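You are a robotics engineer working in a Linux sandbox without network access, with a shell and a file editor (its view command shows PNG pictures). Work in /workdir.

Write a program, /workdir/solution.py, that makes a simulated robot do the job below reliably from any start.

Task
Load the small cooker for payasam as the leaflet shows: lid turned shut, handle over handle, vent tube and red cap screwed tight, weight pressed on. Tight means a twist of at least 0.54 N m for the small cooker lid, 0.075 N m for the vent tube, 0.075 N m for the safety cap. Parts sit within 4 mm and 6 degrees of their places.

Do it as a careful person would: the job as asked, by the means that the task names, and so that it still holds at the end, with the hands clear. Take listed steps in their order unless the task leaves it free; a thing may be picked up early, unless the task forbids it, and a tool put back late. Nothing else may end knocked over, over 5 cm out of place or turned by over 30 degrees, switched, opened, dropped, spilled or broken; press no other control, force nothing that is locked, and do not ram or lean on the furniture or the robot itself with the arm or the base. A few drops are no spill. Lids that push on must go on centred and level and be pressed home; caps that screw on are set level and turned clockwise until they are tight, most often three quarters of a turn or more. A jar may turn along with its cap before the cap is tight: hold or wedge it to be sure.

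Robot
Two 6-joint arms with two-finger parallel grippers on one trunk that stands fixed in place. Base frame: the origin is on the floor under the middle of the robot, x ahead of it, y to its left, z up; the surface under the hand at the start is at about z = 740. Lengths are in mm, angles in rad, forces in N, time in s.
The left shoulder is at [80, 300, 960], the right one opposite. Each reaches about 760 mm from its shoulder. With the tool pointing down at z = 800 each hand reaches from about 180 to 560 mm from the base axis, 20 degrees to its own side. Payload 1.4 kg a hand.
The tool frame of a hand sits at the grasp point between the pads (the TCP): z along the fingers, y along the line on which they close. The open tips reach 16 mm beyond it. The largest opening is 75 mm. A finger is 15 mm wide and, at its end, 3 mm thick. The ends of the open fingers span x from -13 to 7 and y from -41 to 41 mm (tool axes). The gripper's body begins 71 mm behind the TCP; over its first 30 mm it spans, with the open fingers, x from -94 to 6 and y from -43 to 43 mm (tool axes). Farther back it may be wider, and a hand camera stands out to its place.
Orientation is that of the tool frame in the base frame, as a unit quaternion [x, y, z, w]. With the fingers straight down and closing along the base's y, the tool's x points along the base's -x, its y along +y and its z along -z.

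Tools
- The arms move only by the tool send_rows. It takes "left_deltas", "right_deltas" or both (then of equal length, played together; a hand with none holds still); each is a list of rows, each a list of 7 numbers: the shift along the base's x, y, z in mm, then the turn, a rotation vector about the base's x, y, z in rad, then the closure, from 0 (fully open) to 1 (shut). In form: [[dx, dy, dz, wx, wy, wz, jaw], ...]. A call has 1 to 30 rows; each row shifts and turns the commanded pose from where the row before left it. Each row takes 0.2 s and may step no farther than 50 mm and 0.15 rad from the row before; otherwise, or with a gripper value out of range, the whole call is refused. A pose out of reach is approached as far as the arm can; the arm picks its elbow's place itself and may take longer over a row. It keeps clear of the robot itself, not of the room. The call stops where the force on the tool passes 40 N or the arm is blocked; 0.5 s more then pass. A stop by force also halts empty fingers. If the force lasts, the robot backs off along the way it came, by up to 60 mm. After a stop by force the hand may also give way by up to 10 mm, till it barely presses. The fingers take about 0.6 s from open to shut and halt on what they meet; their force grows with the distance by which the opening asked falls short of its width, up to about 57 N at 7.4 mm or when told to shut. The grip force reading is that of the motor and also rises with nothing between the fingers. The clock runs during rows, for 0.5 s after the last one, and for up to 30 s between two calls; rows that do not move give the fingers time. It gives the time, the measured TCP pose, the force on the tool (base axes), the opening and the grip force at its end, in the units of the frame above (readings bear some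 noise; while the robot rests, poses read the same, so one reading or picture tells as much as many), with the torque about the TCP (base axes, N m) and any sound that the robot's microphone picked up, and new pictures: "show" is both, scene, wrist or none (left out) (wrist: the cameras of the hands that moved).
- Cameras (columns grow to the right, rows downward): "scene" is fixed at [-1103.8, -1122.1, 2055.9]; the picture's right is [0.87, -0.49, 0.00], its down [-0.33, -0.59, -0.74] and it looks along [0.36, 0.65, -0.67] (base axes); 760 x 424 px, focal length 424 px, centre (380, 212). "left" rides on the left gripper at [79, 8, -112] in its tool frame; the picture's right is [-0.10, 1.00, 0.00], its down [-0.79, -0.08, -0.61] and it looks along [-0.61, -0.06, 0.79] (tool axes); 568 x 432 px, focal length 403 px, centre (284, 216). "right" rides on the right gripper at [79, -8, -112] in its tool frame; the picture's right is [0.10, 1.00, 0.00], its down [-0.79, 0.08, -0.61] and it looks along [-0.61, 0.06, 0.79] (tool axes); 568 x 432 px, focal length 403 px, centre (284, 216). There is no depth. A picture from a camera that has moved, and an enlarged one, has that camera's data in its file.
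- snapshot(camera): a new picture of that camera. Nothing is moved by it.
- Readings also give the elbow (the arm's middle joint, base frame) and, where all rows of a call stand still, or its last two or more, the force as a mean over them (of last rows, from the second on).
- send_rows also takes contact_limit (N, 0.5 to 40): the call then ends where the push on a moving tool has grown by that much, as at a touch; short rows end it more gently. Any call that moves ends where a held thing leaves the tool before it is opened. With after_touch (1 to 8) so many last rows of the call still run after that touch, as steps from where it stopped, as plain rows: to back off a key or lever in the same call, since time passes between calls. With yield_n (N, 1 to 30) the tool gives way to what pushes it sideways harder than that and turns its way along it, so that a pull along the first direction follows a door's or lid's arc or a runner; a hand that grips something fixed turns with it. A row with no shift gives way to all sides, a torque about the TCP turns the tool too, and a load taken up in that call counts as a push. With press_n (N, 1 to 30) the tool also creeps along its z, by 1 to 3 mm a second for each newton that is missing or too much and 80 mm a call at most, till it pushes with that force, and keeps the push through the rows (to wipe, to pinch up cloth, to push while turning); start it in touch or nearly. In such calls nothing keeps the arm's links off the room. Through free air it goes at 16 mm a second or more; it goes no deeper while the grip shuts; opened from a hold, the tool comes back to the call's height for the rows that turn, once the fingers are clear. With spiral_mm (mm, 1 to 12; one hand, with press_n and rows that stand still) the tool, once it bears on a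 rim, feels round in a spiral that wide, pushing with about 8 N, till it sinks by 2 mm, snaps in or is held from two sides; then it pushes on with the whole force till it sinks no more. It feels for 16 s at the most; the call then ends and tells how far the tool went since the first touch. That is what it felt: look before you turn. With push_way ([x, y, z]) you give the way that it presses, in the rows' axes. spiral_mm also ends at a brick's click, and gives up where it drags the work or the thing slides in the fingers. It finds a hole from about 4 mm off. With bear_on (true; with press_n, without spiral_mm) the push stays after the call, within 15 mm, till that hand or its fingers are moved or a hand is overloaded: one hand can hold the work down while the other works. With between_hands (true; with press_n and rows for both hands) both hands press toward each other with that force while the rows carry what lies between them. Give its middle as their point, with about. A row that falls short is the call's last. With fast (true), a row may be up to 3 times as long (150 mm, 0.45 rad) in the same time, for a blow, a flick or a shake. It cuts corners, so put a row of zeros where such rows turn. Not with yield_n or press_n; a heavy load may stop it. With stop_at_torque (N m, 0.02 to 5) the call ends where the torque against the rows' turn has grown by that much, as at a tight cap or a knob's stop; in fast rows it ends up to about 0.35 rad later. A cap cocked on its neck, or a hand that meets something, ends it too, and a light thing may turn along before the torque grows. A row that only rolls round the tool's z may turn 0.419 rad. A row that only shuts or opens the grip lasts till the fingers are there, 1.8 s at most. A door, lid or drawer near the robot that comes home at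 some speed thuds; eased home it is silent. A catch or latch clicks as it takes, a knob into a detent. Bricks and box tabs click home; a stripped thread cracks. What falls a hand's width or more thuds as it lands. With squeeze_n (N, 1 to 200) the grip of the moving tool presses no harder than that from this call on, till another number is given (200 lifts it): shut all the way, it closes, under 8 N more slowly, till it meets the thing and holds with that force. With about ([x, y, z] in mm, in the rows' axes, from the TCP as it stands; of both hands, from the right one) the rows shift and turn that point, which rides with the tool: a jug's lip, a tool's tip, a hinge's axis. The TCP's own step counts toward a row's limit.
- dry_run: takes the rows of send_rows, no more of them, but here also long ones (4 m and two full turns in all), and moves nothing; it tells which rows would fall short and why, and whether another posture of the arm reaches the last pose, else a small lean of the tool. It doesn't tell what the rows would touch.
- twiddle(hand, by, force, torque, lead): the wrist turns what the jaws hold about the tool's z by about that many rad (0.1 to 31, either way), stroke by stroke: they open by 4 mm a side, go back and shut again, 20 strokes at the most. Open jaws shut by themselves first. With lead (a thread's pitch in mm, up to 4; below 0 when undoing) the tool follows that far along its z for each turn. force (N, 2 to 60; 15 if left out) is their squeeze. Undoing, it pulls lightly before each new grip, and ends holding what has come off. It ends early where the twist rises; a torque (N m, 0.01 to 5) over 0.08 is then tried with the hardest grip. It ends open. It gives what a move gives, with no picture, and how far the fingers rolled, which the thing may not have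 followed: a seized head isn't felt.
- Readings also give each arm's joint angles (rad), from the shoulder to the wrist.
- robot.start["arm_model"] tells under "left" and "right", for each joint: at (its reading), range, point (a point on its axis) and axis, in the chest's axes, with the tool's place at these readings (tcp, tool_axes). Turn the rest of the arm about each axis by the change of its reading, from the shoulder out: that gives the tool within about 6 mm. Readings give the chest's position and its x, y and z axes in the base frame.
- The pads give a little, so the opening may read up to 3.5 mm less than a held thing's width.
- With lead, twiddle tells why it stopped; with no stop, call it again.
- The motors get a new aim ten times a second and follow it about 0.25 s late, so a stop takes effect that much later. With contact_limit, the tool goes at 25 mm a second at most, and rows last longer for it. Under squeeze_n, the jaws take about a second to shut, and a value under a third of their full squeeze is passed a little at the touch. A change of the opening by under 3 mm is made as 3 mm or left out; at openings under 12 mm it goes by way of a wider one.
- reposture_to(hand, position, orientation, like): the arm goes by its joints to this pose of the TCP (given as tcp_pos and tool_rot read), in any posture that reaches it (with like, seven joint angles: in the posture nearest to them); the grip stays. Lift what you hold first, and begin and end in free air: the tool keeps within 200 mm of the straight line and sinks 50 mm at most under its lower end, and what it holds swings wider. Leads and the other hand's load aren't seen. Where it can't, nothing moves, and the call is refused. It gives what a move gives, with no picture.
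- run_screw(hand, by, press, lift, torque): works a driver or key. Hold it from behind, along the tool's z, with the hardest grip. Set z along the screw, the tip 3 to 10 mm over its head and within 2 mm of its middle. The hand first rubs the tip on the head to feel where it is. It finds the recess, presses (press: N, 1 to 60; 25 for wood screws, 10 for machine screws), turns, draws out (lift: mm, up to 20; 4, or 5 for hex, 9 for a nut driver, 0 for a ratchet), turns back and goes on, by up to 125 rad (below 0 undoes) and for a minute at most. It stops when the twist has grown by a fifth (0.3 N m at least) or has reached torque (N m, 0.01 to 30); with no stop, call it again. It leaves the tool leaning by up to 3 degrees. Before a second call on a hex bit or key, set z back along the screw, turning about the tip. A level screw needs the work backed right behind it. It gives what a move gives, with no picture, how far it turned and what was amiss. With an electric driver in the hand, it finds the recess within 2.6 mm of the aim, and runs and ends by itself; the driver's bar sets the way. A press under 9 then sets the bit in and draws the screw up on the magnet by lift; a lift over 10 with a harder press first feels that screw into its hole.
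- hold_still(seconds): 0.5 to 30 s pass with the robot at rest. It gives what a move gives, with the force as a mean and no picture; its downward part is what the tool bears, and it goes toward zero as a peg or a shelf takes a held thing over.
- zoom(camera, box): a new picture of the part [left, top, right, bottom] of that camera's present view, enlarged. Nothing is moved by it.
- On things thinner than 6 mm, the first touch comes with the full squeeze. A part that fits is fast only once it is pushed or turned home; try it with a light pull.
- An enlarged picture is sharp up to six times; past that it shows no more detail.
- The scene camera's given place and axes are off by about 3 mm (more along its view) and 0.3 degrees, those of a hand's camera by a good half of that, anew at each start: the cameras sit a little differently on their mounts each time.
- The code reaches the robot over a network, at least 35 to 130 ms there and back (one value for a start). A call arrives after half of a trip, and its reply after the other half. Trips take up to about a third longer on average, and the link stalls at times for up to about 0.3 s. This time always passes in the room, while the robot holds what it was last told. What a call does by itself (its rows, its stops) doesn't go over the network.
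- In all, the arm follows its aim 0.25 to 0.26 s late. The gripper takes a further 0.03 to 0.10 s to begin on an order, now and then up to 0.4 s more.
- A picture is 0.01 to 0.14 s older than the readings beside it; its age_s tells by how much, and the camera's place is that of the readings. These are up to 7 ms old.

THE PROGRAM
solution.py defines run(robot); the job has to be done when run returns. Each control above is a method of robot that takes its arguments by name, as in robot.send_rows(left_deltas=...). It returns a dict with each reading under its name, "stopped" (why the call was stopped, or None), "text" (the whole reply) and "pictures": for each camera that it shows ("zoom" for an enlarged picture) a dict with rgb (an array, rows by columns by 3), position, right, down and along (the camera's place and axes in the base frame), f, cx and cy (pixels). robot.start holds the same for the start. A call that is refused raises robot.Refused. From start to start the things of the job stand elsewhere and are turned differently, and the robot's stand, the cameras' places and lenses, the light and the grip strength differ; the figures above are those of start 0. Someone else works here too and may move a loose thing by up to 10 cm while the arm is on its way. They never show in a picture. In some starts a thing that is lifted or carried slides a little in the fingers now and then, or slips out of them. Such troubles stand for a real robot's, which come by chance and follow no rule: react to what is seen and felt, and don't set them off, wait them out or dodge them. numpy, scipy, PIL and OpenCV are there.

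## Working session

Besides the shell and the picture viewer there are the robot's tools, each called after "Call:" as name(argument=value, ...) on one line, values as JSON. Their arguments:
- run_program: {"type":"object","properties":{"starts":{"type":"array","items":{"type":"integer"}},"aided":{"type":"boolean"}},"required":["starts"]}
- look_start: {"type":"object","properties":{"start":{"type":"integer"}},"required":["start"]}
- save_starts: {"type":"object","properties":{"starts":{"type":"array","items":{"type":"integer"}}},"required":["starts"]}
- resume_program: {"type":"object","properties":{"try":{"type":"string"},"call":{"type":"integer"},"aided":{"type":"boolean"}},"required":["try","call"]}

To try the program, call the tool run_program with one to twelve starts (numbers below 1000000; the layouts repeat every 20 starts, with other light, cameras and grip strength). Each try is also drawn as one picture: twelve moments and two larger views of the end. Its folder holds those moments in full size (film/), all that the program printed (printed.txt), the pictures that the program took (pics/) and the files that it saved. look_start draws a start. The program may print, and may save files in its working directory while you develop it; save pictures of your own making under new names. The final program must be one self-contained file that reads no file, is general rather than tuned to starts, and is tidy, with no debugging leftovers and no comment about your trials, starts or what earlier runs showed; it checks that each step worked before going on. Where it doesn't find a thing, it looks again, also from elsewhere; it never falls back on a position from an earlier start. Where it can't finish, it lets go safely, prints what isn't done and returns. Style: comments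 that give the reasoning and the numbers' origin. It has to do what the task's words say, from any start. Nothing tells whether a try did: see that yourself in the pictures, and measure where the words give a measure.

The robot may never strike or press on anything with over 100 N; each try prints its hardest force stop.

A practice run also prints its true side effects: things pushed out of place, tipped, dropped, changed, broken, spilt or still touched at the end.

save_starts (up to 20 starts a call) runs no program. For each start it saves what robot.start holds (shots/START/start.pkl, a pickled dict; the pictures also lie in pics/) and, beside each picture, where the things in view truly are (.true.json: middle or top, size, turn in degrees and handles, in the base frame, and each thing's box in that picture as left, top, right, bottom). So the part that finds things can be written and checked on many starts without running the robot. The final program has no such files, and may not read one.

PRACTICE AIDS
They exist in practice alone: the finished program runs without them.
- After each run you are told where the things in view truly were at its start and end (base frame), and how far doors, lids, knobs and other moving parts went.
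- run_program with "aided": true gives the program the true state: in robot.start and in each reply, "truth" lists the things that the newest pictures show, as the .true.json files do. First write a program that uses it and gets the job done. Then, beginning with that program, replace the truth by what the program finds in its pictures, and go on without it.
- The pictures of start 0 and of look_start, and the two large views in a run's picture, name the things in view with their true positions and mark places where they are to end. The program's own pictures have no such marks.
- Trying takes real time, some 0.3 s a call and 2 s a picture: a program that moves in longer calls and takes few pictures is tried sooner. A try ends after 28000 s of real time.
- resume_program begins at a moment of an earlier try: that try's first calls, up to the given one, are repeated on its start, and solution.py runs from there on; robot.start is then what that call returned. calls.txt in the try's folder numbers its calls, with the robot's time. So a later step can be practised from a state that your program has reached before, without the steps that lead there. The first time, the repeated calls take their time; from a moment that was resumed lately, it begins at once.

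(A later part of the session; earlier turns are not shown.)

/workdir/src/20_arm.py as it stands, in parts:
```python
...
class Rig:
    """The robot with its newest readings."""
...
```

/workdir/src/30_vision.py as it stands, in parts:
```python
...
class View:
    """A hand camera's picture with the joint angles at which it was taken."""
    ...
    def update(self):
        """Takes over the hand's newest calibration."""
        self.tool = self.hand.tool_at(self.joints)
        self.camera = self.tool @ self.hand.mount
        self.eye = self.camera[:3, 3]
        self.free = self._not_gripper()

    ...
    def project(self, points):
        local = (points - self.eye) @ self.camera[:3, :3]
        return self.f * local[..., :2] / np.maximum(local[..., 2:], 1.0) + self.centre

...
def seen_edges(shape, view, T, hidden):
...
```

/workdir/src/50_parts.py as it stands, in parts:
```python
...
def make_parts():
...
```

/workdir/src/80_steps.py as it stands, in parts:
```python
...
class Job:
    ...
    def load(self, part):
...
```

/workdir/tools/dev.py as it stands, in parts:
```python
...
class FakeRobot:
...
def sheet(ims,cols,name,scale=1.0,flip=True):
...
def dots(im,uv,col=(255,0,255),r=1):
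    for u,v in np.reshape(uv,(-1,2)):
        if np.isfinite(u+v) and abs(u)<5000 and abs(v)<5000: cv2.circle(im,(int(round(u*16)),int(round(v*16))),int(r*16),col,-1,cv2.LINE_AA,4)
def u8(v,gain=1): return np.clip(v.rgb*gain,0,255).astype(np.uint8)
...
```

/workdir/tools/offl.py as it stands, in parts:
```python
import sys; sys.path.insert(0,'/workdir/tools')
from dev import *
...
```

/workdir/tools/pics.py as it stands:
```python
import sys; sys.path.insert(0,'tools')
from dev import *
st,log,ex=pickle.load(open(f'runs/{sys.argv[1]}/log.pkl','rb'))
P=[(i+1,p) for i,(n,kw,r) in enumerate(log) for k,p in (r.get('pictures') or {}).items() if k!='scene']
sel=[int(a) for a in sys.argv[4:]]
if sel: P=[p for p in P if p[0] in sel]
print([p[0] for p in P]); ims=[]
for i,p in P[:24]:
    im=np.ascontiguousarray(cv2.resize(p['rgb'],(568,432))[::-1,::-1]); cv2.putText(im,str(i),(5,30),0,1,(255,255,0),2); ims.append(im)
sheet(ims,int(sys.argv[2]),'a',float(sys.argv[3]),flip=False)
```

```bash
cd /workdir && cat > last.sh <<'EOF'
#!/bin/bash
# last.sh RUN [from] [count] [width]
cd /workdir; grep '^#' runs/$1/log.txt | sed 's/  */ /g; s/\[ /[/g; s/ \]/]/g; s/^# //' | awk -v a=${2:-0} '$1+0>=a || $1!~/^[0-9]/' | head -${3:-80} | cut -c1-${4:-150}
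EOF
./last.sh 027_start0 0 110
```

```text
39 calib 0.51
39 large cooker s0.69 err[-0.79 -1.78 1.64]
39 large grid s0.43 err[-1.85 3.29 7.95]
39 large dal pan s0.67 err[-1.79 -2.19 2.62]
39 large jaggery pan s0.71 err[-0.94 -1.8 -0.77]
39 large pan cover s0.85 err[-2.46 -2.25 2.7]
39 large gasket s0.73 err[-0.16 -3.01 0.15]
39 large lid s0.62 err[-1.43 0.59 0.84]
43 small vent tube s0.39 n91 tilt88 err [-328.12 -133.19 3.15]
43 small weight s0.66 n138 tilt90 err [-2.31 -5.41 5.04]
47 small vent tube s0.75 n170 tilt90 err [-0.9 -0.9 2.62]
52 small red cap s1.00 n59 tilt0 err [-0.6 -1.26 4.98]
55 fit measure cooker r s0.76 n177 d[0.03 2.32 3.24] tilt0.0 err[-0.76 0.54 3.24]
55 plan cooker right 3.00 pick[321. -180. 843.] z[-0. -0. -1.] place[248. -60. 843.] z[0. 0. -1.] w30.0
58 fit measure cooker r s0.70 n59 d[-1.25 -0.96 0.81] tilt0.0 err[-2.01 -0.42 0.81]
63 lower 2.9 [0.1 0. 1.]
64 grip 29.8 [1.6 0.4 1.3]
71 fit measure cooker r s0.74 n148 d[6.07 -6.09 -0.64] tilt0.0 err[-1.89 -2.56 -0.64]
74 fit measure cooker r s0.66 n103 d[1.19 -0.53 0.08] tilt0.0 err[-0.7 -3.09 0.08]
74 fit inspect grid r s0.20 n50 d[9.66 -3.01 0.33] tilt0.5 err[-93.87 -162.09 0.33]
74 inspect grid False
78 fit measure grid r s0.84 n196 d[-1.62 -1.25 0.96] tilt0.0 err[-3.47 2.04 0.96]
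78 plan grid left 2.09 pick[451. 72. 774.] z[0.42 -0. -0.91] place[397. -132. 798.] z[0.34 -0.33 -0.88] w3
83 fit measure grid l s0.86 n128 d[3.85 -4.25 1.38] tilt0.0 err[0.38 -2.21 1.38]
88 lower 2.0 [1. 0. -0.8]
89 grip 1.9 [-1.4 1.3 5.8]
91 TROUBLE the left hand was stopped on its way (stopped in row 22 (left hand): the held thing left the tool; the commanded pose is now the measured o
97 fit measure cooker r s0.11 n19 d[-0.62 0.76 1.11] tilt0.0 err[47.86 57.85 1.11]
97 large cooker s0.69 err[-1.31 -1.12 -0.55]
97 plan cooker right 3.00 pick[226. -118. 843.] z[0. 0. -1.] place[247. -62. 843.] z[0. 0. -1.] w30.0
100 fit measure cooker r s0.47 n42 d[3.77 -1.71 -3.15] tilt0.0 err[2.46 -2.82 -3.15]
107 lower 9.7 [-0.5 0.2 -1.1]
107 TROUBLE the fingers met something beside the cooker
113 fit measure cooker r s0.76 n127 d[-4.1 0.94 2.12] tilt0.0 err[-1.64 -1.89 2.12]
113 plan cooker right 3.00 pick[210. -100. 843.] z[-0. -0. -1.] place[228. -47. 843.] z[0. 0. -1.] w30.0
116 fit measure cooker r s0.65 n63 d[1.49 -0.71 0.26] tilt0.0 err[-0.15 -2.6 0.26]
119 lower 0.7 [-0.3 0. -0.5]
120 grip 29.2 [1.1 1. 1.]
127 fit measure cooker r s0.77 n136 d[-0.97 -1.17 0.3] tilt0.0 err[-1.93 -1.49 0.3]
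130 fit measure cooker r s0.68 n108 d[0.76 -0.84 -0.69] tilt0.0 err[-1.17 -2.33 -0.69]
130 fit inspect grid r s0.19 n46 d[10.47 -0.5 0.31] tilt0.4 err[-126. -30.38 4.31]
130 inspect grid False
133 fit measure grid r s0.11 n24 d[1.99 -7.12 0.75] tilt0.0 err[-10.63 122.67 4.75]
133 fit measure grid r s0.12 n28 d[2.33 -7.06 -0.03] tilt1.7 err[-10.3 122.73 3.97]
133 large grid s0.33 err[-5.39 4.33 3.25]
133 plan grid right 2.09 pick[513. -145. 770.] z[0.21 0.37 -0.91] place[379. -142. 798.] z[0.13 0.45 -0.88] w3
137 fit measure grid r s0.76 n108 d[2.18 -5.61 0.2] tilt0.0 err[-3.21 -1.27 0.2]
142 lower 1.2 [0.7 -0.3 0.6]
143 grip 1.3 [-1.3 0.2 0.9]
148 fit put_in grid r s0.85 n105 d[5.77 4.66 -10.48] tilt23.1 err[1.81 -0.3 0.72]
148 fit measure cooker r s0.07 n6 d[-23.27 1.68 6.67] tilt0.0 err[32.17 17.2 6.67]
148 TROUBLE the grid or the cooker is not where it should be
152 lower 2.2 [0.6 -0.5 1.9]
155 lower 4.3 [2.4 0.2 2.1]
163 fit measure cooker r s0.07 n13 d[-19.7 -4.67 -1.93] tilt0.0 err[35.74 10.85 -1.93]
163 large cooker s0.41 err[-1.5 -2.71 1.95]
163 plan cooker right 1.60 pick[362. -108. 840.] z[0.55 0.38 -0.74] place[210. -83. 840.] z[-0.4 0.54 -0.74] w30.0
167 fit measure cooker r s0.29 n36 d[-2.72 1.98 0.7] tilt0.0 err[-4.22 -0.73 0.7]
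167 TROUBLE the cooker is not where it was
173 fit measure cooker r s0.43 n101 d[-0.87 -0.51 1.23] tilt0.0 err[-2.37 -3.22 1.23]
173 plan cooker right 1.60 pick[359. -105. 840.] z[0.54 0.4 -0.74] place[209. -83. 840.] z[-0.4 0.54 -0.74] w30.0
177 fit measure cooker r s0.12 n15 d[11.87 -6.47 2.61] tilt0.0 err[9.51 -9.69 2.61]
177 TROUBLE the cooker is not where it was
183 fit measure cooker r s0.42 n100 d[0.45 0.23 0.07] tilt0.0 err[-1.91 -2.99 0.07]
183 plan cooker right 1.60 pick[359. -105. 840.] z[0.54 0.4 -0.74] place[209. -83. 840.] z[-0.4 0.54 -0.74] w30.0
187 fit measure cooker r s0.11 n15 d[7.07 -1.29 0.24] tilt0.0 err[5.15 -4.28 0.24]
187 TROUBLE the cooker is not where it was
193 fit measure cooker r s0.43 n101 d[-0.01 -0.32 -0.14] tilt0.0 err[-1.92 -3.31 -0.14]
193 plan cooker right 1.60 pick[359. -106. 840.] z[0.54 0.4 -0.74] place[209. -83. 840.] z[-0.4 0.54 -0.74] w30.0
197 fit measure cooker r s0.10 n13 d[12.87 -5.26 2.62] tilt0.0 err[10.95 -8.57 2.62]
197 TROUBLE the cooker is not where it was
203 fit measure cooker r s0.43 n101 d[0.2 0.26 -0.12] tilt0.0 err[-1.72 -3.05 -0.12]
203 plan cooker right 1.60 pick[360. -106. 840.] z[0.54 0.4 -0.74] place[210. -83. 840.] z[-0.4 0.54 -0.74] w30.0
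207 fit measure cooker r s0.09 n12 d[9.61 -6.56 2.71] tilt0.0 err[7.89 -9.61 2.71]
207 TROUBLE the cooker is not where it was
213 fit measure cooker r s0.42 n99 d[-0.28 -0.03 0.53] tilt0.0 err[-2. -3.08 0.53]
213 plan cooker right 1.60 pick[359. -105. 840.] z[0.54 0.4 -0.74] place[209. -83. 840.] z[-0.4 0.54 -0.74] w30.0
217 fit measure cooker r s0.10 n13 d[11.19 -6.44 2.28] tilt0.0 err[9.19 -9.52 2.28]
217 TROUBLE the cooker is not where it was
223 fit measure cooker r s0.42 n100 d[0.07 -0. -0.49] tilt0.0 err[-1.93 -3.08 -0.49]
223 plan cooker right 1.60 pick[359. -105. 840.] z[0.54 0.4 -0.74] place[209. -83. 840.] z[-0.4 0.54 -0.74] w30.0
227 fit measure cooker r s0.08 n11 d[10.35 -6.27 2.61] tilt0.0 err[8.41 -9.35 2.61]
227 TROUBLE the cooker is not where it was
233 fit measure cooker r s0.42 n99 d[-0.37 -0.1 0.27] tilt0.0 err[-2.3 -3.18 0.27]
233 plan cooker right 1.58 pick[359. -105. 840.] z[0.53 0.4 -0.74] place[209. -83. 840.] z[-0.4 0.54 -0.74] w30.0
237 fit measure cooker r s0.09 n12 d[12.21 -6.49 2.6] tilt0.0 err[9.91 -9.67 2.6]
237 TROUBLE the cooker is not where it was
243 fit measure cooker r s0.45 n105 d[0.6 0.1 -0.27] tilt0.0 err[-1.7 -3.08 -0.27]
243 plan cooker right 1.60 pick[360. -106. 840.] z[0.54 0.4 -0.74] place[210. -83. 840.] z[-0.4 0.54 -0.74] w30.0
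247 fit measure cooker r s0.13 n17 d[12.13 -6.69 3.01] tilt0.0 err[10.43 -9.76 3.01]
247 TROUBLE the cooker is not where it was
253 fit measure cooker r s0.42 n100 d[-0.27 -0.15 0.26] tilt0.0 err[-1.96 -3.22 0.26]
253 plan cooker right 1.60 pick[359. -106. 840.] z[0.54 0.4 -0.74] place[209. -83. 840.] z[-0.4 0.54 -0.74] w30.0
257 fit measure cooker r s0.11 n14 d[11.7 -5.56 2.36] tilt0.0 err[9.74 -8.79 2.36]
257 TROUBLE the cooker is not where it was
263 fit measure cooker r s0.42 n98 d[0.3 0.22 0.07] tilt0.0 err[-1.67 -3.01 0.07]
263 plan cooker right 1.60 pick[360. -105. 840.] z[0.54 0.4 -0.74] place[210. -83. 840.] z[-0.4 0.54 -0.74] w30.0
267 fit measure cooker r s0.11 n14 d[11.37 -5.84 2.33] tilt0.0 err[9.71 -8.85 2.33]
267 TROUBLE the cooker is not where it was
273 fit measure cooker r s0.44 n104 d[-0.34 -0.28 -0.08] tilt0.0 err[-2. -3.29 -0.08]
273 plan cooker right 1.58 pick[359. -105. 840.] z[0.54 0.4 -0.74] place[210. -83. 840.] z[-0.4 0.54 -0.74] w30.0
277 fit measure cooker r s0.08 n10 d[10.12 -6.14 2.4] tilt0.0 err[8.12 -9.43 2.4]
277 TROUBLE the cooker is not where it was
```

```bash
cd /workdir && grep -v '^#' runs/027_start0/log.txt | sed -n '88,97p;143,149p' | cut -c1-330; cat > tools/tr.py <<'EOF'
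import sys,pickle,numpy as np
st,log,ex=pickle.load(open(f'/workdir/runs/{sys.argv[1]}/log.pkl','rb'))
names=sys.argv[2].split(','); a,b=int(sys.argv[3]),int(sys.argv[4]); last={}
for i,(n,kw,r) in enumerate(log):
    for t in r.get('truth') or []:
        if any(x in t['name'] for x in names) and (t['name']!='small cooker lid' or 'lid' in names):
            v=(t['centre'],t['yaw'],t['tilt'])
            if a<=i+1<=b and v!=last.get(t['name']): print(i+1,t['name'],*v)
            last[t['name']]=v
EOF
python3 tools/tr.py 027_start0 "small cooker,grid" 0 170
```

```text
88 t179.7 send_rows left {'left_deltas': 6, 'contact_limit': 5.0} p[456.8, 68.8, 773.9] F[1.0, 0.0, -0.8] M[0.04, 0.04, -0.01] w24.4 g0.0  
89 t181.1 send_rows left {'left_deltas': 3, 'squeeze_n': 200} p[456.8, 69.2, 774.0] F[-1.4, 1.3, 5.8] M[-0.17, -0.09, 0.02] w1.9 g57.0  
90 t182.9 send_rows left {'left_deltas': 6} p[456.3, 69.5, 813.4] F[0.7, -0.1, -1.4] M[0.07, -0.03, -0.01] w0.8 g56.7  
91 t188.2 send_rows left {'left_deltas': 24} p[402.7, -129.8, 934.1] F[-1.0, 0.7, 0.1] M[0.0, 0.01, 0.02] w0.0 g40.0 stopped in row 22 (left hand): the held thing left the tool; the commanded pose is now the measured one stopped in row 22 (left hand): the held thing left the tool; the commanded pose is now the measured one
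92 t189.2 send_rows left {'left_deltas': 1} p[402.7, -129.7, 934.1] F[-0.9, 0.4, 0.2] M[0.01, -0.02, 0.01] w8.0 g0.0  
93 t189.9 send_rows right {'right_deltas': 1} p[268.1, -431.7, 1011.6] F[0.5, -0.7, 0.1] M[0.01, 0.03, 0.01] w74.8 g0.1  
94 t196.2 send_rows left {'left_deltas': 28} p[271.7, 397.6, 1008.9] F[0.6, -0.7, 0.3] M[0.02, 0.01, 0.03] w8.0 g0.0  
95 t197.0 send_rows right {'right_deltas': 1} p[268.1, -431.7, 1011.6] F[-0.6, 0.1, 0.5] M[-0.02, 0.0, -0.07] w74.8 g0.2  
96 t202.2 send_rows right {'right_deltas': 23} p[348.2, -165.0, 991.9] F[0.6, 0.3, 0.1] M[-0.02, -0.02, -0.01] w74.8 g0.1  
97 snapshot {'camera': 'right'}
143 t270.6 send_rows right {'right_deltas': 3, 'squeeze_n': 200} p[518.4, -146.6, 772.3] F[-1.3, 0.2, 0.9] M[0.0, 0.13, -0.06] w1.3 g57.9  
144 t272.3 send_rows right {'right_deltas': 6} p[517.0, -147.9, 812.7] F[0.2, 1.0, -0.8] M[0.0, -0.06, 0.0] w1.1 g57.1  
145 t276.7 send_rows right {'right_deltas': 19} p[386.8, -137.5, 938.6] F[-0.1, -1.0, 0.2] M[-0.02, -0.05, 0.01] w0.8 g57.0  
146 t277.5 send_rows right {'right_deltas': 1} p[380.8, -136.0, 932.0] F[1.3, -0.1, -0.5] M[-0.03, -0.08, 0.02] w0.8 g57.5  
147 t278.3 send_rows right {'right_deltas': 1} p[381.2, -137.3, 931.6] F[-0.5, -0.6, -1.2] M[-0.02, -0.04, -0.02] w0.8 g56.9  
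148 snapshot {'camera': 'right'}
149 t283.0 send_rows right {'right_deltas': 19} p[518.2, -145.1, 818.6] F[-0.8, 0.6, -0.2] M[-0.03, -0.02, 0.02] w0.8 g56.8  
1 small cooker [395.0, -180.0, 801.0] 180.0 0
1 cooker grid [454.0, 11.0, 753.0] 84.0 0
65 small cooker [315.0, -116.0, 802.0] 140.0 3
66 small cooker [319.0, -118.0, 801.0] 140.0 0
89 cooker grid [455.0, 12.0, 753.0] 84.0 0
90 cooker grid [450.0, 15.0, 779.0] 80.0 10
91 small cooker [275.0, -173.0, 801.0] 130.0 0
91 cooker grid [409.0, -115.0, 749.0] 22.0 0
120 small cooker [276.0, -172.0, 801.0] 130.0 0
121 small cooker [300.0, -119.0, 803.0] 138.0 2
121 cooker grid [466.0, -121.0, 749.0] 1.0 0
122 small cooker [299.0, -122.0, 801.0] 140.0 0
122 cooker grid [467.0, -121.0, 749.0] 1.0 0
123 small cooker [300.0, -121.0, 801.0] 139.0 0
143 small cooker [299.0, -121.0, 801.0] 139.0 0
143 cooker grid [467.0, -122.0, 749.0] 3.0 0
144 cooker grid [467.0, -123.0, 778.0] 3.0 10
145 small cooker [251.0, -132.0, 801.0] 125.0 0
145 cooker grid [339.0, -148.0, 890.0] 46.0 25
146 cooker grid [331.0, -147.0, 885.0] 45.0 23
149 cooker grid [469.0, -119.0, 783.0] 3.0 13
150 cooker grid [469.0, -121.0, 781.0] 3.0 13
151 cooker grid [471.0, -121.0, 782.0] 3.0 13
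152 cooker grid [468.0, -122.0, 756.0] 3.0 9
153 cooker grid [468.0, -122.0, 755.0] 3.0 8
154 cooker grid [467.0, -123.0, 749.0] 4.0 0
155 cooker grid [467.0, -123.0, 749.0] 5.0 0
```

View /workdir/runs/027_start0/film.png

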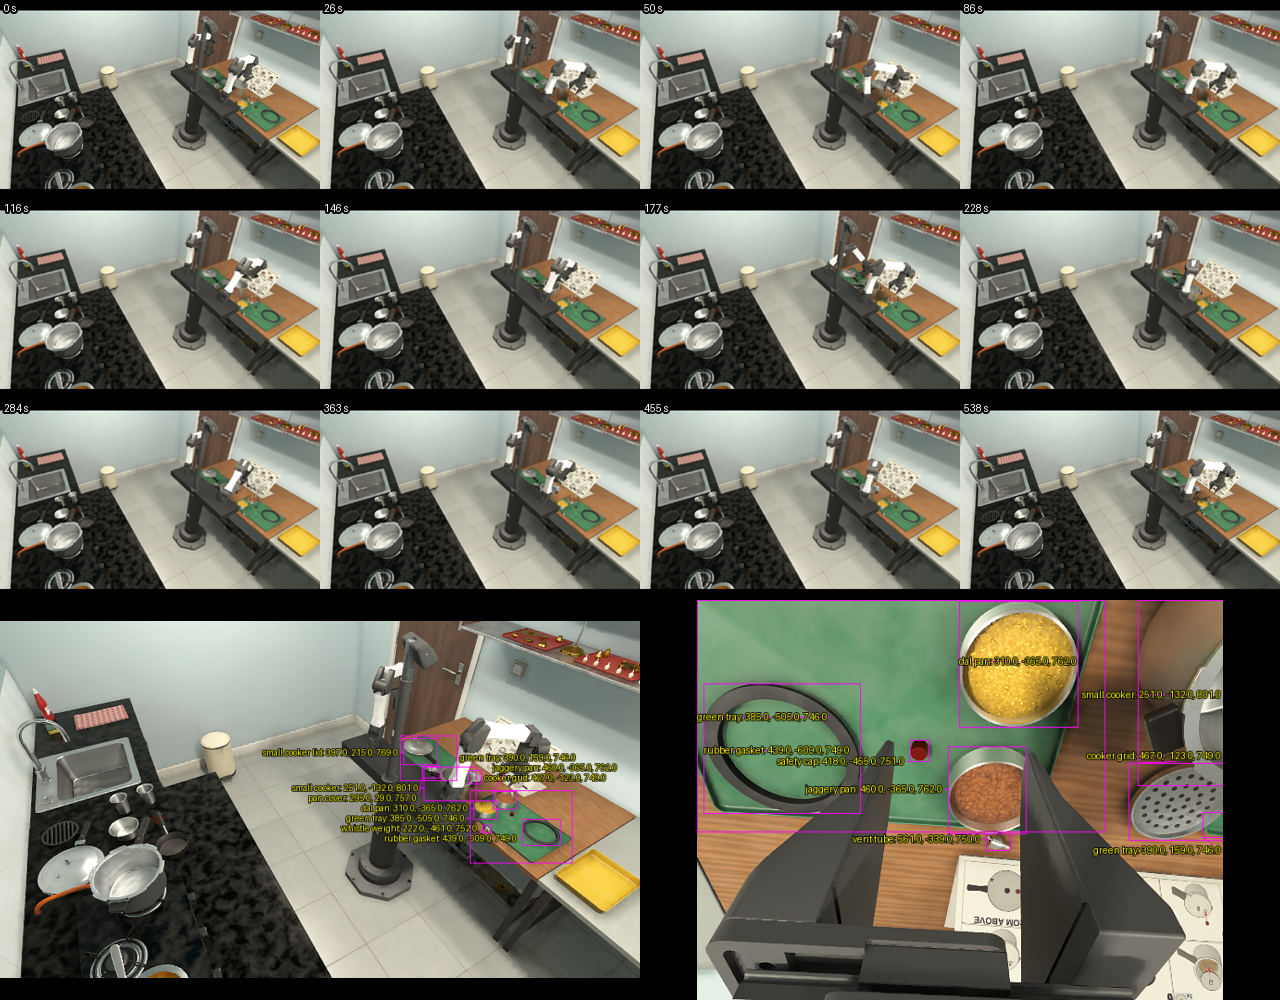

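```bash
cd /workdir && ./last.sh 027_start1 39 62 130; python3 tools/pics.py 027_start0 3 0.75 58 100 163 83 137 148
```

```text
39 calib 0.68
39 large cooker s0.60 err[1.84 0.42 -6.28]
39 large grid s0.81 err[-0.36 -6.7 -0.5]
39 large dal pan s0.65 err[-0.82 -0.87 -2.29]
39 large jaggery pan s0.61 err[1.3 -2.1 -1.81]
39 large pan cover s0.83 err[-1.29 -4.25 2.51]
39 large gasket s0.70 err[-2.31 -3.29 -2.12]
39 large lid s0.72 err[-1.59 0.17 0.85]
43 small vent tube s0.26 n48 tilt87 err [-246.31 -78.37 2.44]
43 small weight s0.70 n148 tilt91 err [-1.22 -1.63 2.85]
48 small vent tube s0.79 n179 tilt89 err [1.91 -1.87 1.88]
52 small red cap s0.11 n13 tilt90 err [-54.78 43.08 2.03]
56 fit measure cooker r s0.53 n110 d[2.19 -0.09 -1.98] tilt0.0 err[4.03 0.33 -1.98]
56 plan cooker right 3.00 pick[426. -176. 843.] z[-0. -0. -1.] place[278. -65. 843.] z[0. 0. -1.] w30.0
59 fit measure cooker r s0.76 n65 d[-0.82 1.58 0.62] tilt0.0 err[3.2 1.9 0.62]
65 lower 5.4 [-2.4 -0.8 -0.2]
65 TROUBLE the fingers met something beside the cooker
71 fit measure cooker r s0.50 n103 d[1.23 -2.62 0.25] tilt0.0 err[4.43 -0.71 0.25]
71 plan cooker right 3.00 pick[401. -180. 843.] z[-0. -0. -1.] place[259. -50. 843.] z[0. 0. -1.] w30.0
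74 fit measure cooker r s0.57 n55 d[-0.06 3.68 -1.35] tilt0.0 err[4.37 2.97 -1.35]
79 lower 2.5 [-0.4 0.4 0.2]
80 grip 29.0 [-2. -0.4 0.6]
88 fit measure cooker r s0.74 n168 d[2.08 -7.07 1.09] tilt0.0 err[2.87 0.36 1.09]
88 plan cooker left 3.00 pick[292. -76. 843.] z[0. -0. -1.] place[276. -62. 843.] z[0. 0. -1.] w30.0
93 fit measure cooker l s0.78 n69 d[-1.71 -8.21 1.14] tilt0.0 err[1.16 -7.85 1.14]
99 lower 13.0 [-1.8 3.5 0.2]
99 TROUBLE the fingers met something beside the cooker
107 fit measure cooker r s0.73 n171 d[2.1 8.27 0.03] tilt0.0 err[3.26 0.42 0.03]
107 plan cooker left 3.00 pick[273. -60. 843.] z[-0. 0. -1.] place[257. -46. 843.] z[0. 0. -1.] w30.0
112 fit measure cooker l s0.48 n46 d[-2.29 -8.37 0.97] tilt0.0 err[0.97 -7.95 0.97]
117 lower 3.6 [-0.6 0.7 0.7]
118 grip 29.4 [-2.7 3.3 -0.7]
127 fit measure cooker r s0.77 n175 d[2.02 6.83 -0.19] tilt0.0 err[3.28 0.37 -0.19]
131 fit measure cooker r s0.66 n106 d[0.39 -0.78 -1.03] tilt0.0 err[3.67 -0.41 -1.03]
131 fit inspect grid r s0.17 n41 d[11.15 0.37 0.64] tilt0.7 err[-201. -146.03 0.64]
131 inspect grid False
135 fit measure grid l s0.76 n186 d[1.52 1.5 0.48] tilt0.0 err[1.16 -5.2 0.48]
135 plan grid left 2.09 pick[585. 63. 774.] z[0.42 -0. -0.91] place[403. -99. 798.] z[0.45 -0.12 -0.88] w3
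138 fit measure grid l s0.79 n118 d[2.04 0.97 1.79] tilt0.0 err[3.21 -4.23 1.79]
143 lower 2.0 [-4.4 2.4 -0.2]
144 grip 0.0 [-3.5 1.8 0.4]
144 TROUBLE the fingers did not close on the grid as they should
152 fit measure cooker r s0.75 n168 d[0.01 1. 0.96] tilt0.0 err[3.68 0.59 0.96]
156 fit measure cooker r s0.66 n109 d[0.04 -0.6 -0.72] tilt0.0 err[3.73 -0.01 -0.72]
156 fit inspect dal pan r s0.21 n46 d[9.28 -3.3 0.82] tilt0.5 err[-53.82 228.69 12.82]
156 inspect dal pan False
160 fit measure dal pan r s0.34 n72 d[1.53 2.24 -1.91] tilt0.0 err[0.71 1.37 -1.91]
160 fit measure dal pan r s0.50 n107 d[6.41 1.45 3.04] tilt11.6 err[5.59 0.58 3.04]
160 plan dal pan right 2.92 pick[434. -316. 789.] z[0.45 0.03 -0.9] place[482. -18. 811.] z[0.26 0.12 -0.96] w3
163 fit measure dal pan r s0.24 n32 d[-4.93 0.14 -4.35] tilt11.6 err[0.67 0.72 -3.62]
163 fit measure dal pan r s0.73 n113 d[-2.98 -0.49 -1.99] tilt0.3 err[2.61 0.09 -1.26]
166 lower 0.9 [-0.1 0.3 -0.1]
167 grip 2.4 [0.1 0.1 1.]
170 fit put_in dal pan r s0.73 n94 d[8.9 0.61 0.9] tilt6.9 err[4.36 2.49 1.9]
170 fit measure cooker r s0.00 n0 d[0. 0. 0.] tilt0.0 err[3.73 -0.01 -0.]
170 TROUBLE the dal pan or the cooker is not where it should be
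174 lower 3.5 [-0.6 0.1 -1.4]
180 lower 6.1 [1. 0.8 0.6]
188 fit measure cooker r s0.71 n160 d[-0.19 -0.02 -0.12] tilt0.0 err[3.54 -0.03 -0.12]
192 fit measure cooker r s0.65 n104 d[-0.02 0.01 -1.14] tilt0.0 err[3.52 -0.02 -1.14]
192 fit inspect dal pan r s0.19 n41 d[10.22 -1.05 0.71] tilt0.6 err[-59.08 228.93 12.71]
192 inspect dal pan False
[58, 83, 100, 137, 148, 163]
```

View /workdir/pics/a.png

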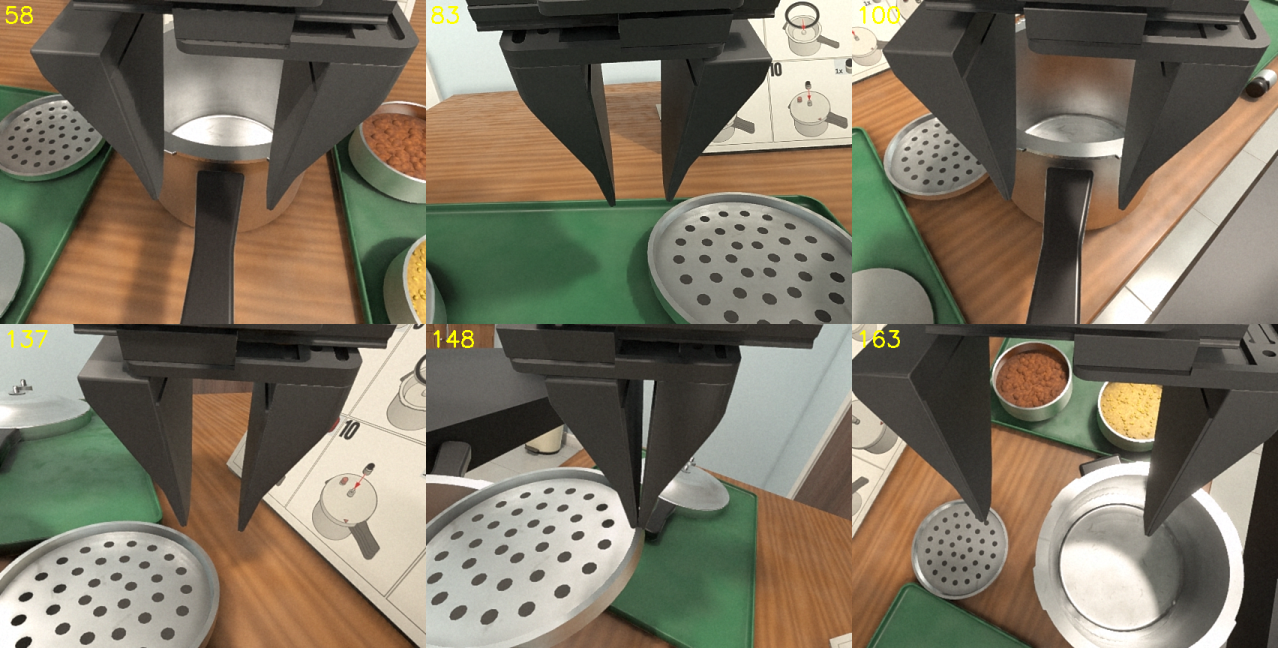

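```bash
cd /workdir && grep -v '^#' runs/027_start1/log.txt | sed -n '60,65p;94,99p;114,117p;141,144p' | sed 's/send_rows//; s/_deltas//; s/stopped in row \([0-9]*\).*/STOP\1/' | cut -c1-170; grep -v '^#' runs/027_start0/log.txt | sed -n '103,107p' | sed 's/send_rows//; s/_deltas//; s/stopped in row \([0-9]*\).*/STOP\1/' | cut -c1-170
cat > tools/replay.py <<'EOF'
import sys; sys.path.insert(0,'/workdir/tools')
from offl import *
PARTS={p.name:p for p in make_parts()}
class Rec:
    "a logged run; views are rebuilt with the logged calibration. Call numbers count from 1."
    def __init__(s,run):
        s.start,s.log,s.extra=pickle.load(open(f'/workdir/runs/{run}/log.pkl','rb')); s.rig=Rig(FakeRobot(s.start))
        for h,c in zip(s.rig.hands,s.extra['cal']): h.offsets,h.shift,h.mount=c
    def view(s,i):
        i-=1; n,kw,r=s.log[i]; h=getattr(s.rig,kw['camera'])
        j=i
        while 'left_tcp_pos' not in s.log[j][2]: j-=1
        s.rig.reply=s.log[j][2]
        j=i
        while s.log[j][0]!='snapshot' or s.log[j][1]['camera']!=h.side: j-=1
        h.whole=s.log[j][2]['pictures'][h.side]
        v=View(h,r['pictures']['zoom' if n=='zoom' else h.side])
        for f in s.extra.get('fits',[]):
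            if f[0]==i+1: h.shift=h.shift+f[4][:3,3]-v.eye; v.update(); break
        return v
    def fits(s,i): return [f for f in s.extra['fits'] if f[0]==i]
    def survey(s): return [s.view(i+1) for i in [i for i,l in enumerate(s.log) if l[0]=='snapshot'][:16]]
    def truth(s,i):
        d={}
        for n,kw,r in s.log[:i]:
            for t in r.get('truth') or []:
                nm=t['name']
                if nm=='green tray': nm='trayL' if t['centre'][1]>-100 else 'trayR'
                d[nm]=t
        return d
EOF
cat > tools/fits.py <<'EOF'
import sys; sys.path.insert(0,'/workdir/tools')
from replay import *
r=Rec(sys.argv[1]); ims=[]
for i in map(int,sys.argv[4:]):
    v=r.view(i); k=2; im=cv2.resize(u8(v),None,fx=k,fy=k,interpolation=cv2.INTER_CUBIC)
    for f,col in zip(r.fits(i),[(255,0,255),(0,255,255),(255,255,0),(255,0,0)]):
        sh=PARTS[f[1]].shape if f[1] in PARTS else globals().get(f[1])
        if sh: dots(im,(v.project(seen_edges(sh,v,f[2],None)[0])+.5)*k-.5,col,1.3)
    im=np.ascontiguousarray(cv2.resize(im,(1136,864))[::-1,::-1]); cv2.putText(im,str(i),(5,60),0,2,(255,255,0),3); ims.append(im)
sheet(ims,int(sys.argv[2]),'a',float(sys.argv[3])/2,flip=False)
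EOF
python3 tools/fits.py 027_start1 2 1.2 160 131 56 52
```

```text
60 t128.8  right {'right': 3} p[422.4, -179.1, 857.6] F[0.7, 0.4, 1.1] M[-0.03, 0.01, 0.01] w51.1 g0.1  
61 t129.6  right {'right': 1} p[421.0, -179.2, 856.6] F[0.0, 0.3, 0.1] M[-0.02, 0.02, -0.02] w51.1 g0.2  
62 t130.4  right {'right': 1} p[423.5, -178.2, 859.0] F[-2.8, -0.5, 0.0] M[0.01, 0.0, -0.03] w51.1 g0.0  
63 t131.2  right {'right': 1} p[421.2, -180.0, 857.3] F[2.0, 0.7, -0.3] M[0.01, -0.01, 0.01] w51.1 g0.1  
64 t133.3  right {'right': 6, 'contact_limit': 5.0} p[420.0, -179.9, 846.2] F[1.1, 0.0, 1.0] M[-0.04, -0.06, 0.02] w51.1 g0.1 STOP6
65 t134.9  right {'right': 2, 'contact_limit': 5.0} p[418.3, -180.5, 844.8] F[-2.4, -0.8, -0.2] M[0.0, 0.01, -0.01] w51.1 g0.0 STOP2
94 t189.9  left {'left': 3} p[286.8, -93.7, 863.1] F[0.9, -0.7, 0.5] M[-0.02, -0.01, 0.03] w51.1 g0.0  
95 t190.8  left {'left': 1} p[285.2, -93.7, 860.9] F[1.1, -1.6, 0.5] M[-0.01, -0.01, 0.0] w51.1 g0.0  
96 t192.1  left {'left': 6, 'contact_limit': 5.0} p[285.1, -94.1, 859.4] F[0.0, -0.5, 0.5] M[0.01, 0.01, -0.01] w51.1 g0.1 STOP3
97 t193.2  left {'left': 6, 'contact_limit': 5.0} p[285.1, -92.8, 858.3] F[-1.7, 1.0, -0.8] M[0.02, -0.01, 0.01] w51.1 g0.0 STOP2
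98 t194.4  left {'left': 6, 'contact_limit': 5.0} p[283.9, -91.4, 856.6] F[-1.3, 1.3, -0.4] M[0.0, 0.04, 0.02] w51.1 g0.1 STOP3
99 t196.0  left {'left': 5, 'contact_limit': 5.0} p[280.8, -89.3, 854.4] F[-1.8, 3.5, 0.2] M[0.0, 0.04, -0.02] w51.1 g0.0 STOP5
114 t231.2  left {'left': 1} p[265.7, -78.3, 861.5] F[-2.2, 3.0, -1.0] M[0.01, 0.01, 0.0] w51.1 g0.0  
115 t232.0  left {'left': 1} p[265.4, -77.4, 859.6] F[1.3, -1.0, 0.6] M[0.04, 0.01, -0.01] w51.1 g0.0  
116 t232.9  left {'left': 1} p[266.0, -77.0, 860.6] F[1.2, -0.3, -0.9] M[-0.04, -0.01, -0.03] w51.1 g0.0  
117 t234.8  left {'left': 6, 'contact_limit': 5.0} p[265.9, -77.3, 847.5] F[-0.6, 0.7, 0.7] M[0.03, -0.02, 0.0] w51.1 g0.1  
141 t287.7  left {'left': 1} p[586.2, 61.6, 798.5] F[4.1, -1.9, -0.7] M[-0.01, 0.02, 0.05] w24.1 g0.1  
142 t288.6  left {'left': 1} p[588.2, 60.7, 801.7] F[-1.5, 0.9, -0.3] M[-0.02, -0.01, 0.03] w24.1 g0.0  
143 t290.6  left {'left': 7, 'contact_limit': 5.0} p[587.6, 60.7, 784.2] F[-4.4, 2.4, -0.2] M[0.03, -0.02, 0.0] w24.1 g0.1  
144 t292.0  left {'left': 3, 'squeeze_n': 200} p[588.4, 61.1, 784.3] F[-3.5, 1.8, 0.4] M[0.04, -0.02, 0.01] w0.0 g38.9  
103 t210.2  right {'right': 1} p[232.0, -116.1, 857.9] F[-0.5, -0.1, -0.2] M[0.0, 0.04, -0.01] w50.8 g0.1  
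104 t211.0  right {'right': 1} p[230.9, -115.8, 858.6] F[0.6, 0.8, -0.3] M[0.0, 0.0, -0.02] w50.8 g0.0  
105 t212.6  right {'right': 7, 'contact_limit': 5.0} p[229.7, -114.5, 850.9] F[0.9, -0.7, -0.9] M[-0.03, -0.02, 0.03] w50.8 g0.0 STOP5
106 t213.8  right {'right': 4, 'contact_limit': 5.0} p[228.8, -113.9, 849.3] F[-0.1, 1.6, -0.1] M[-0.02, -0.01, 0.01] w50.8 g0.3 STOP3
107 t214.9  right {'right': 4, 'contact_limit': 5.0} p[228.4, -114.2, 849.5] F[-0.5, 0.2, -1.1] M[0.04, -0.01, 0.03] w50.8 g0.1 STOP3
```

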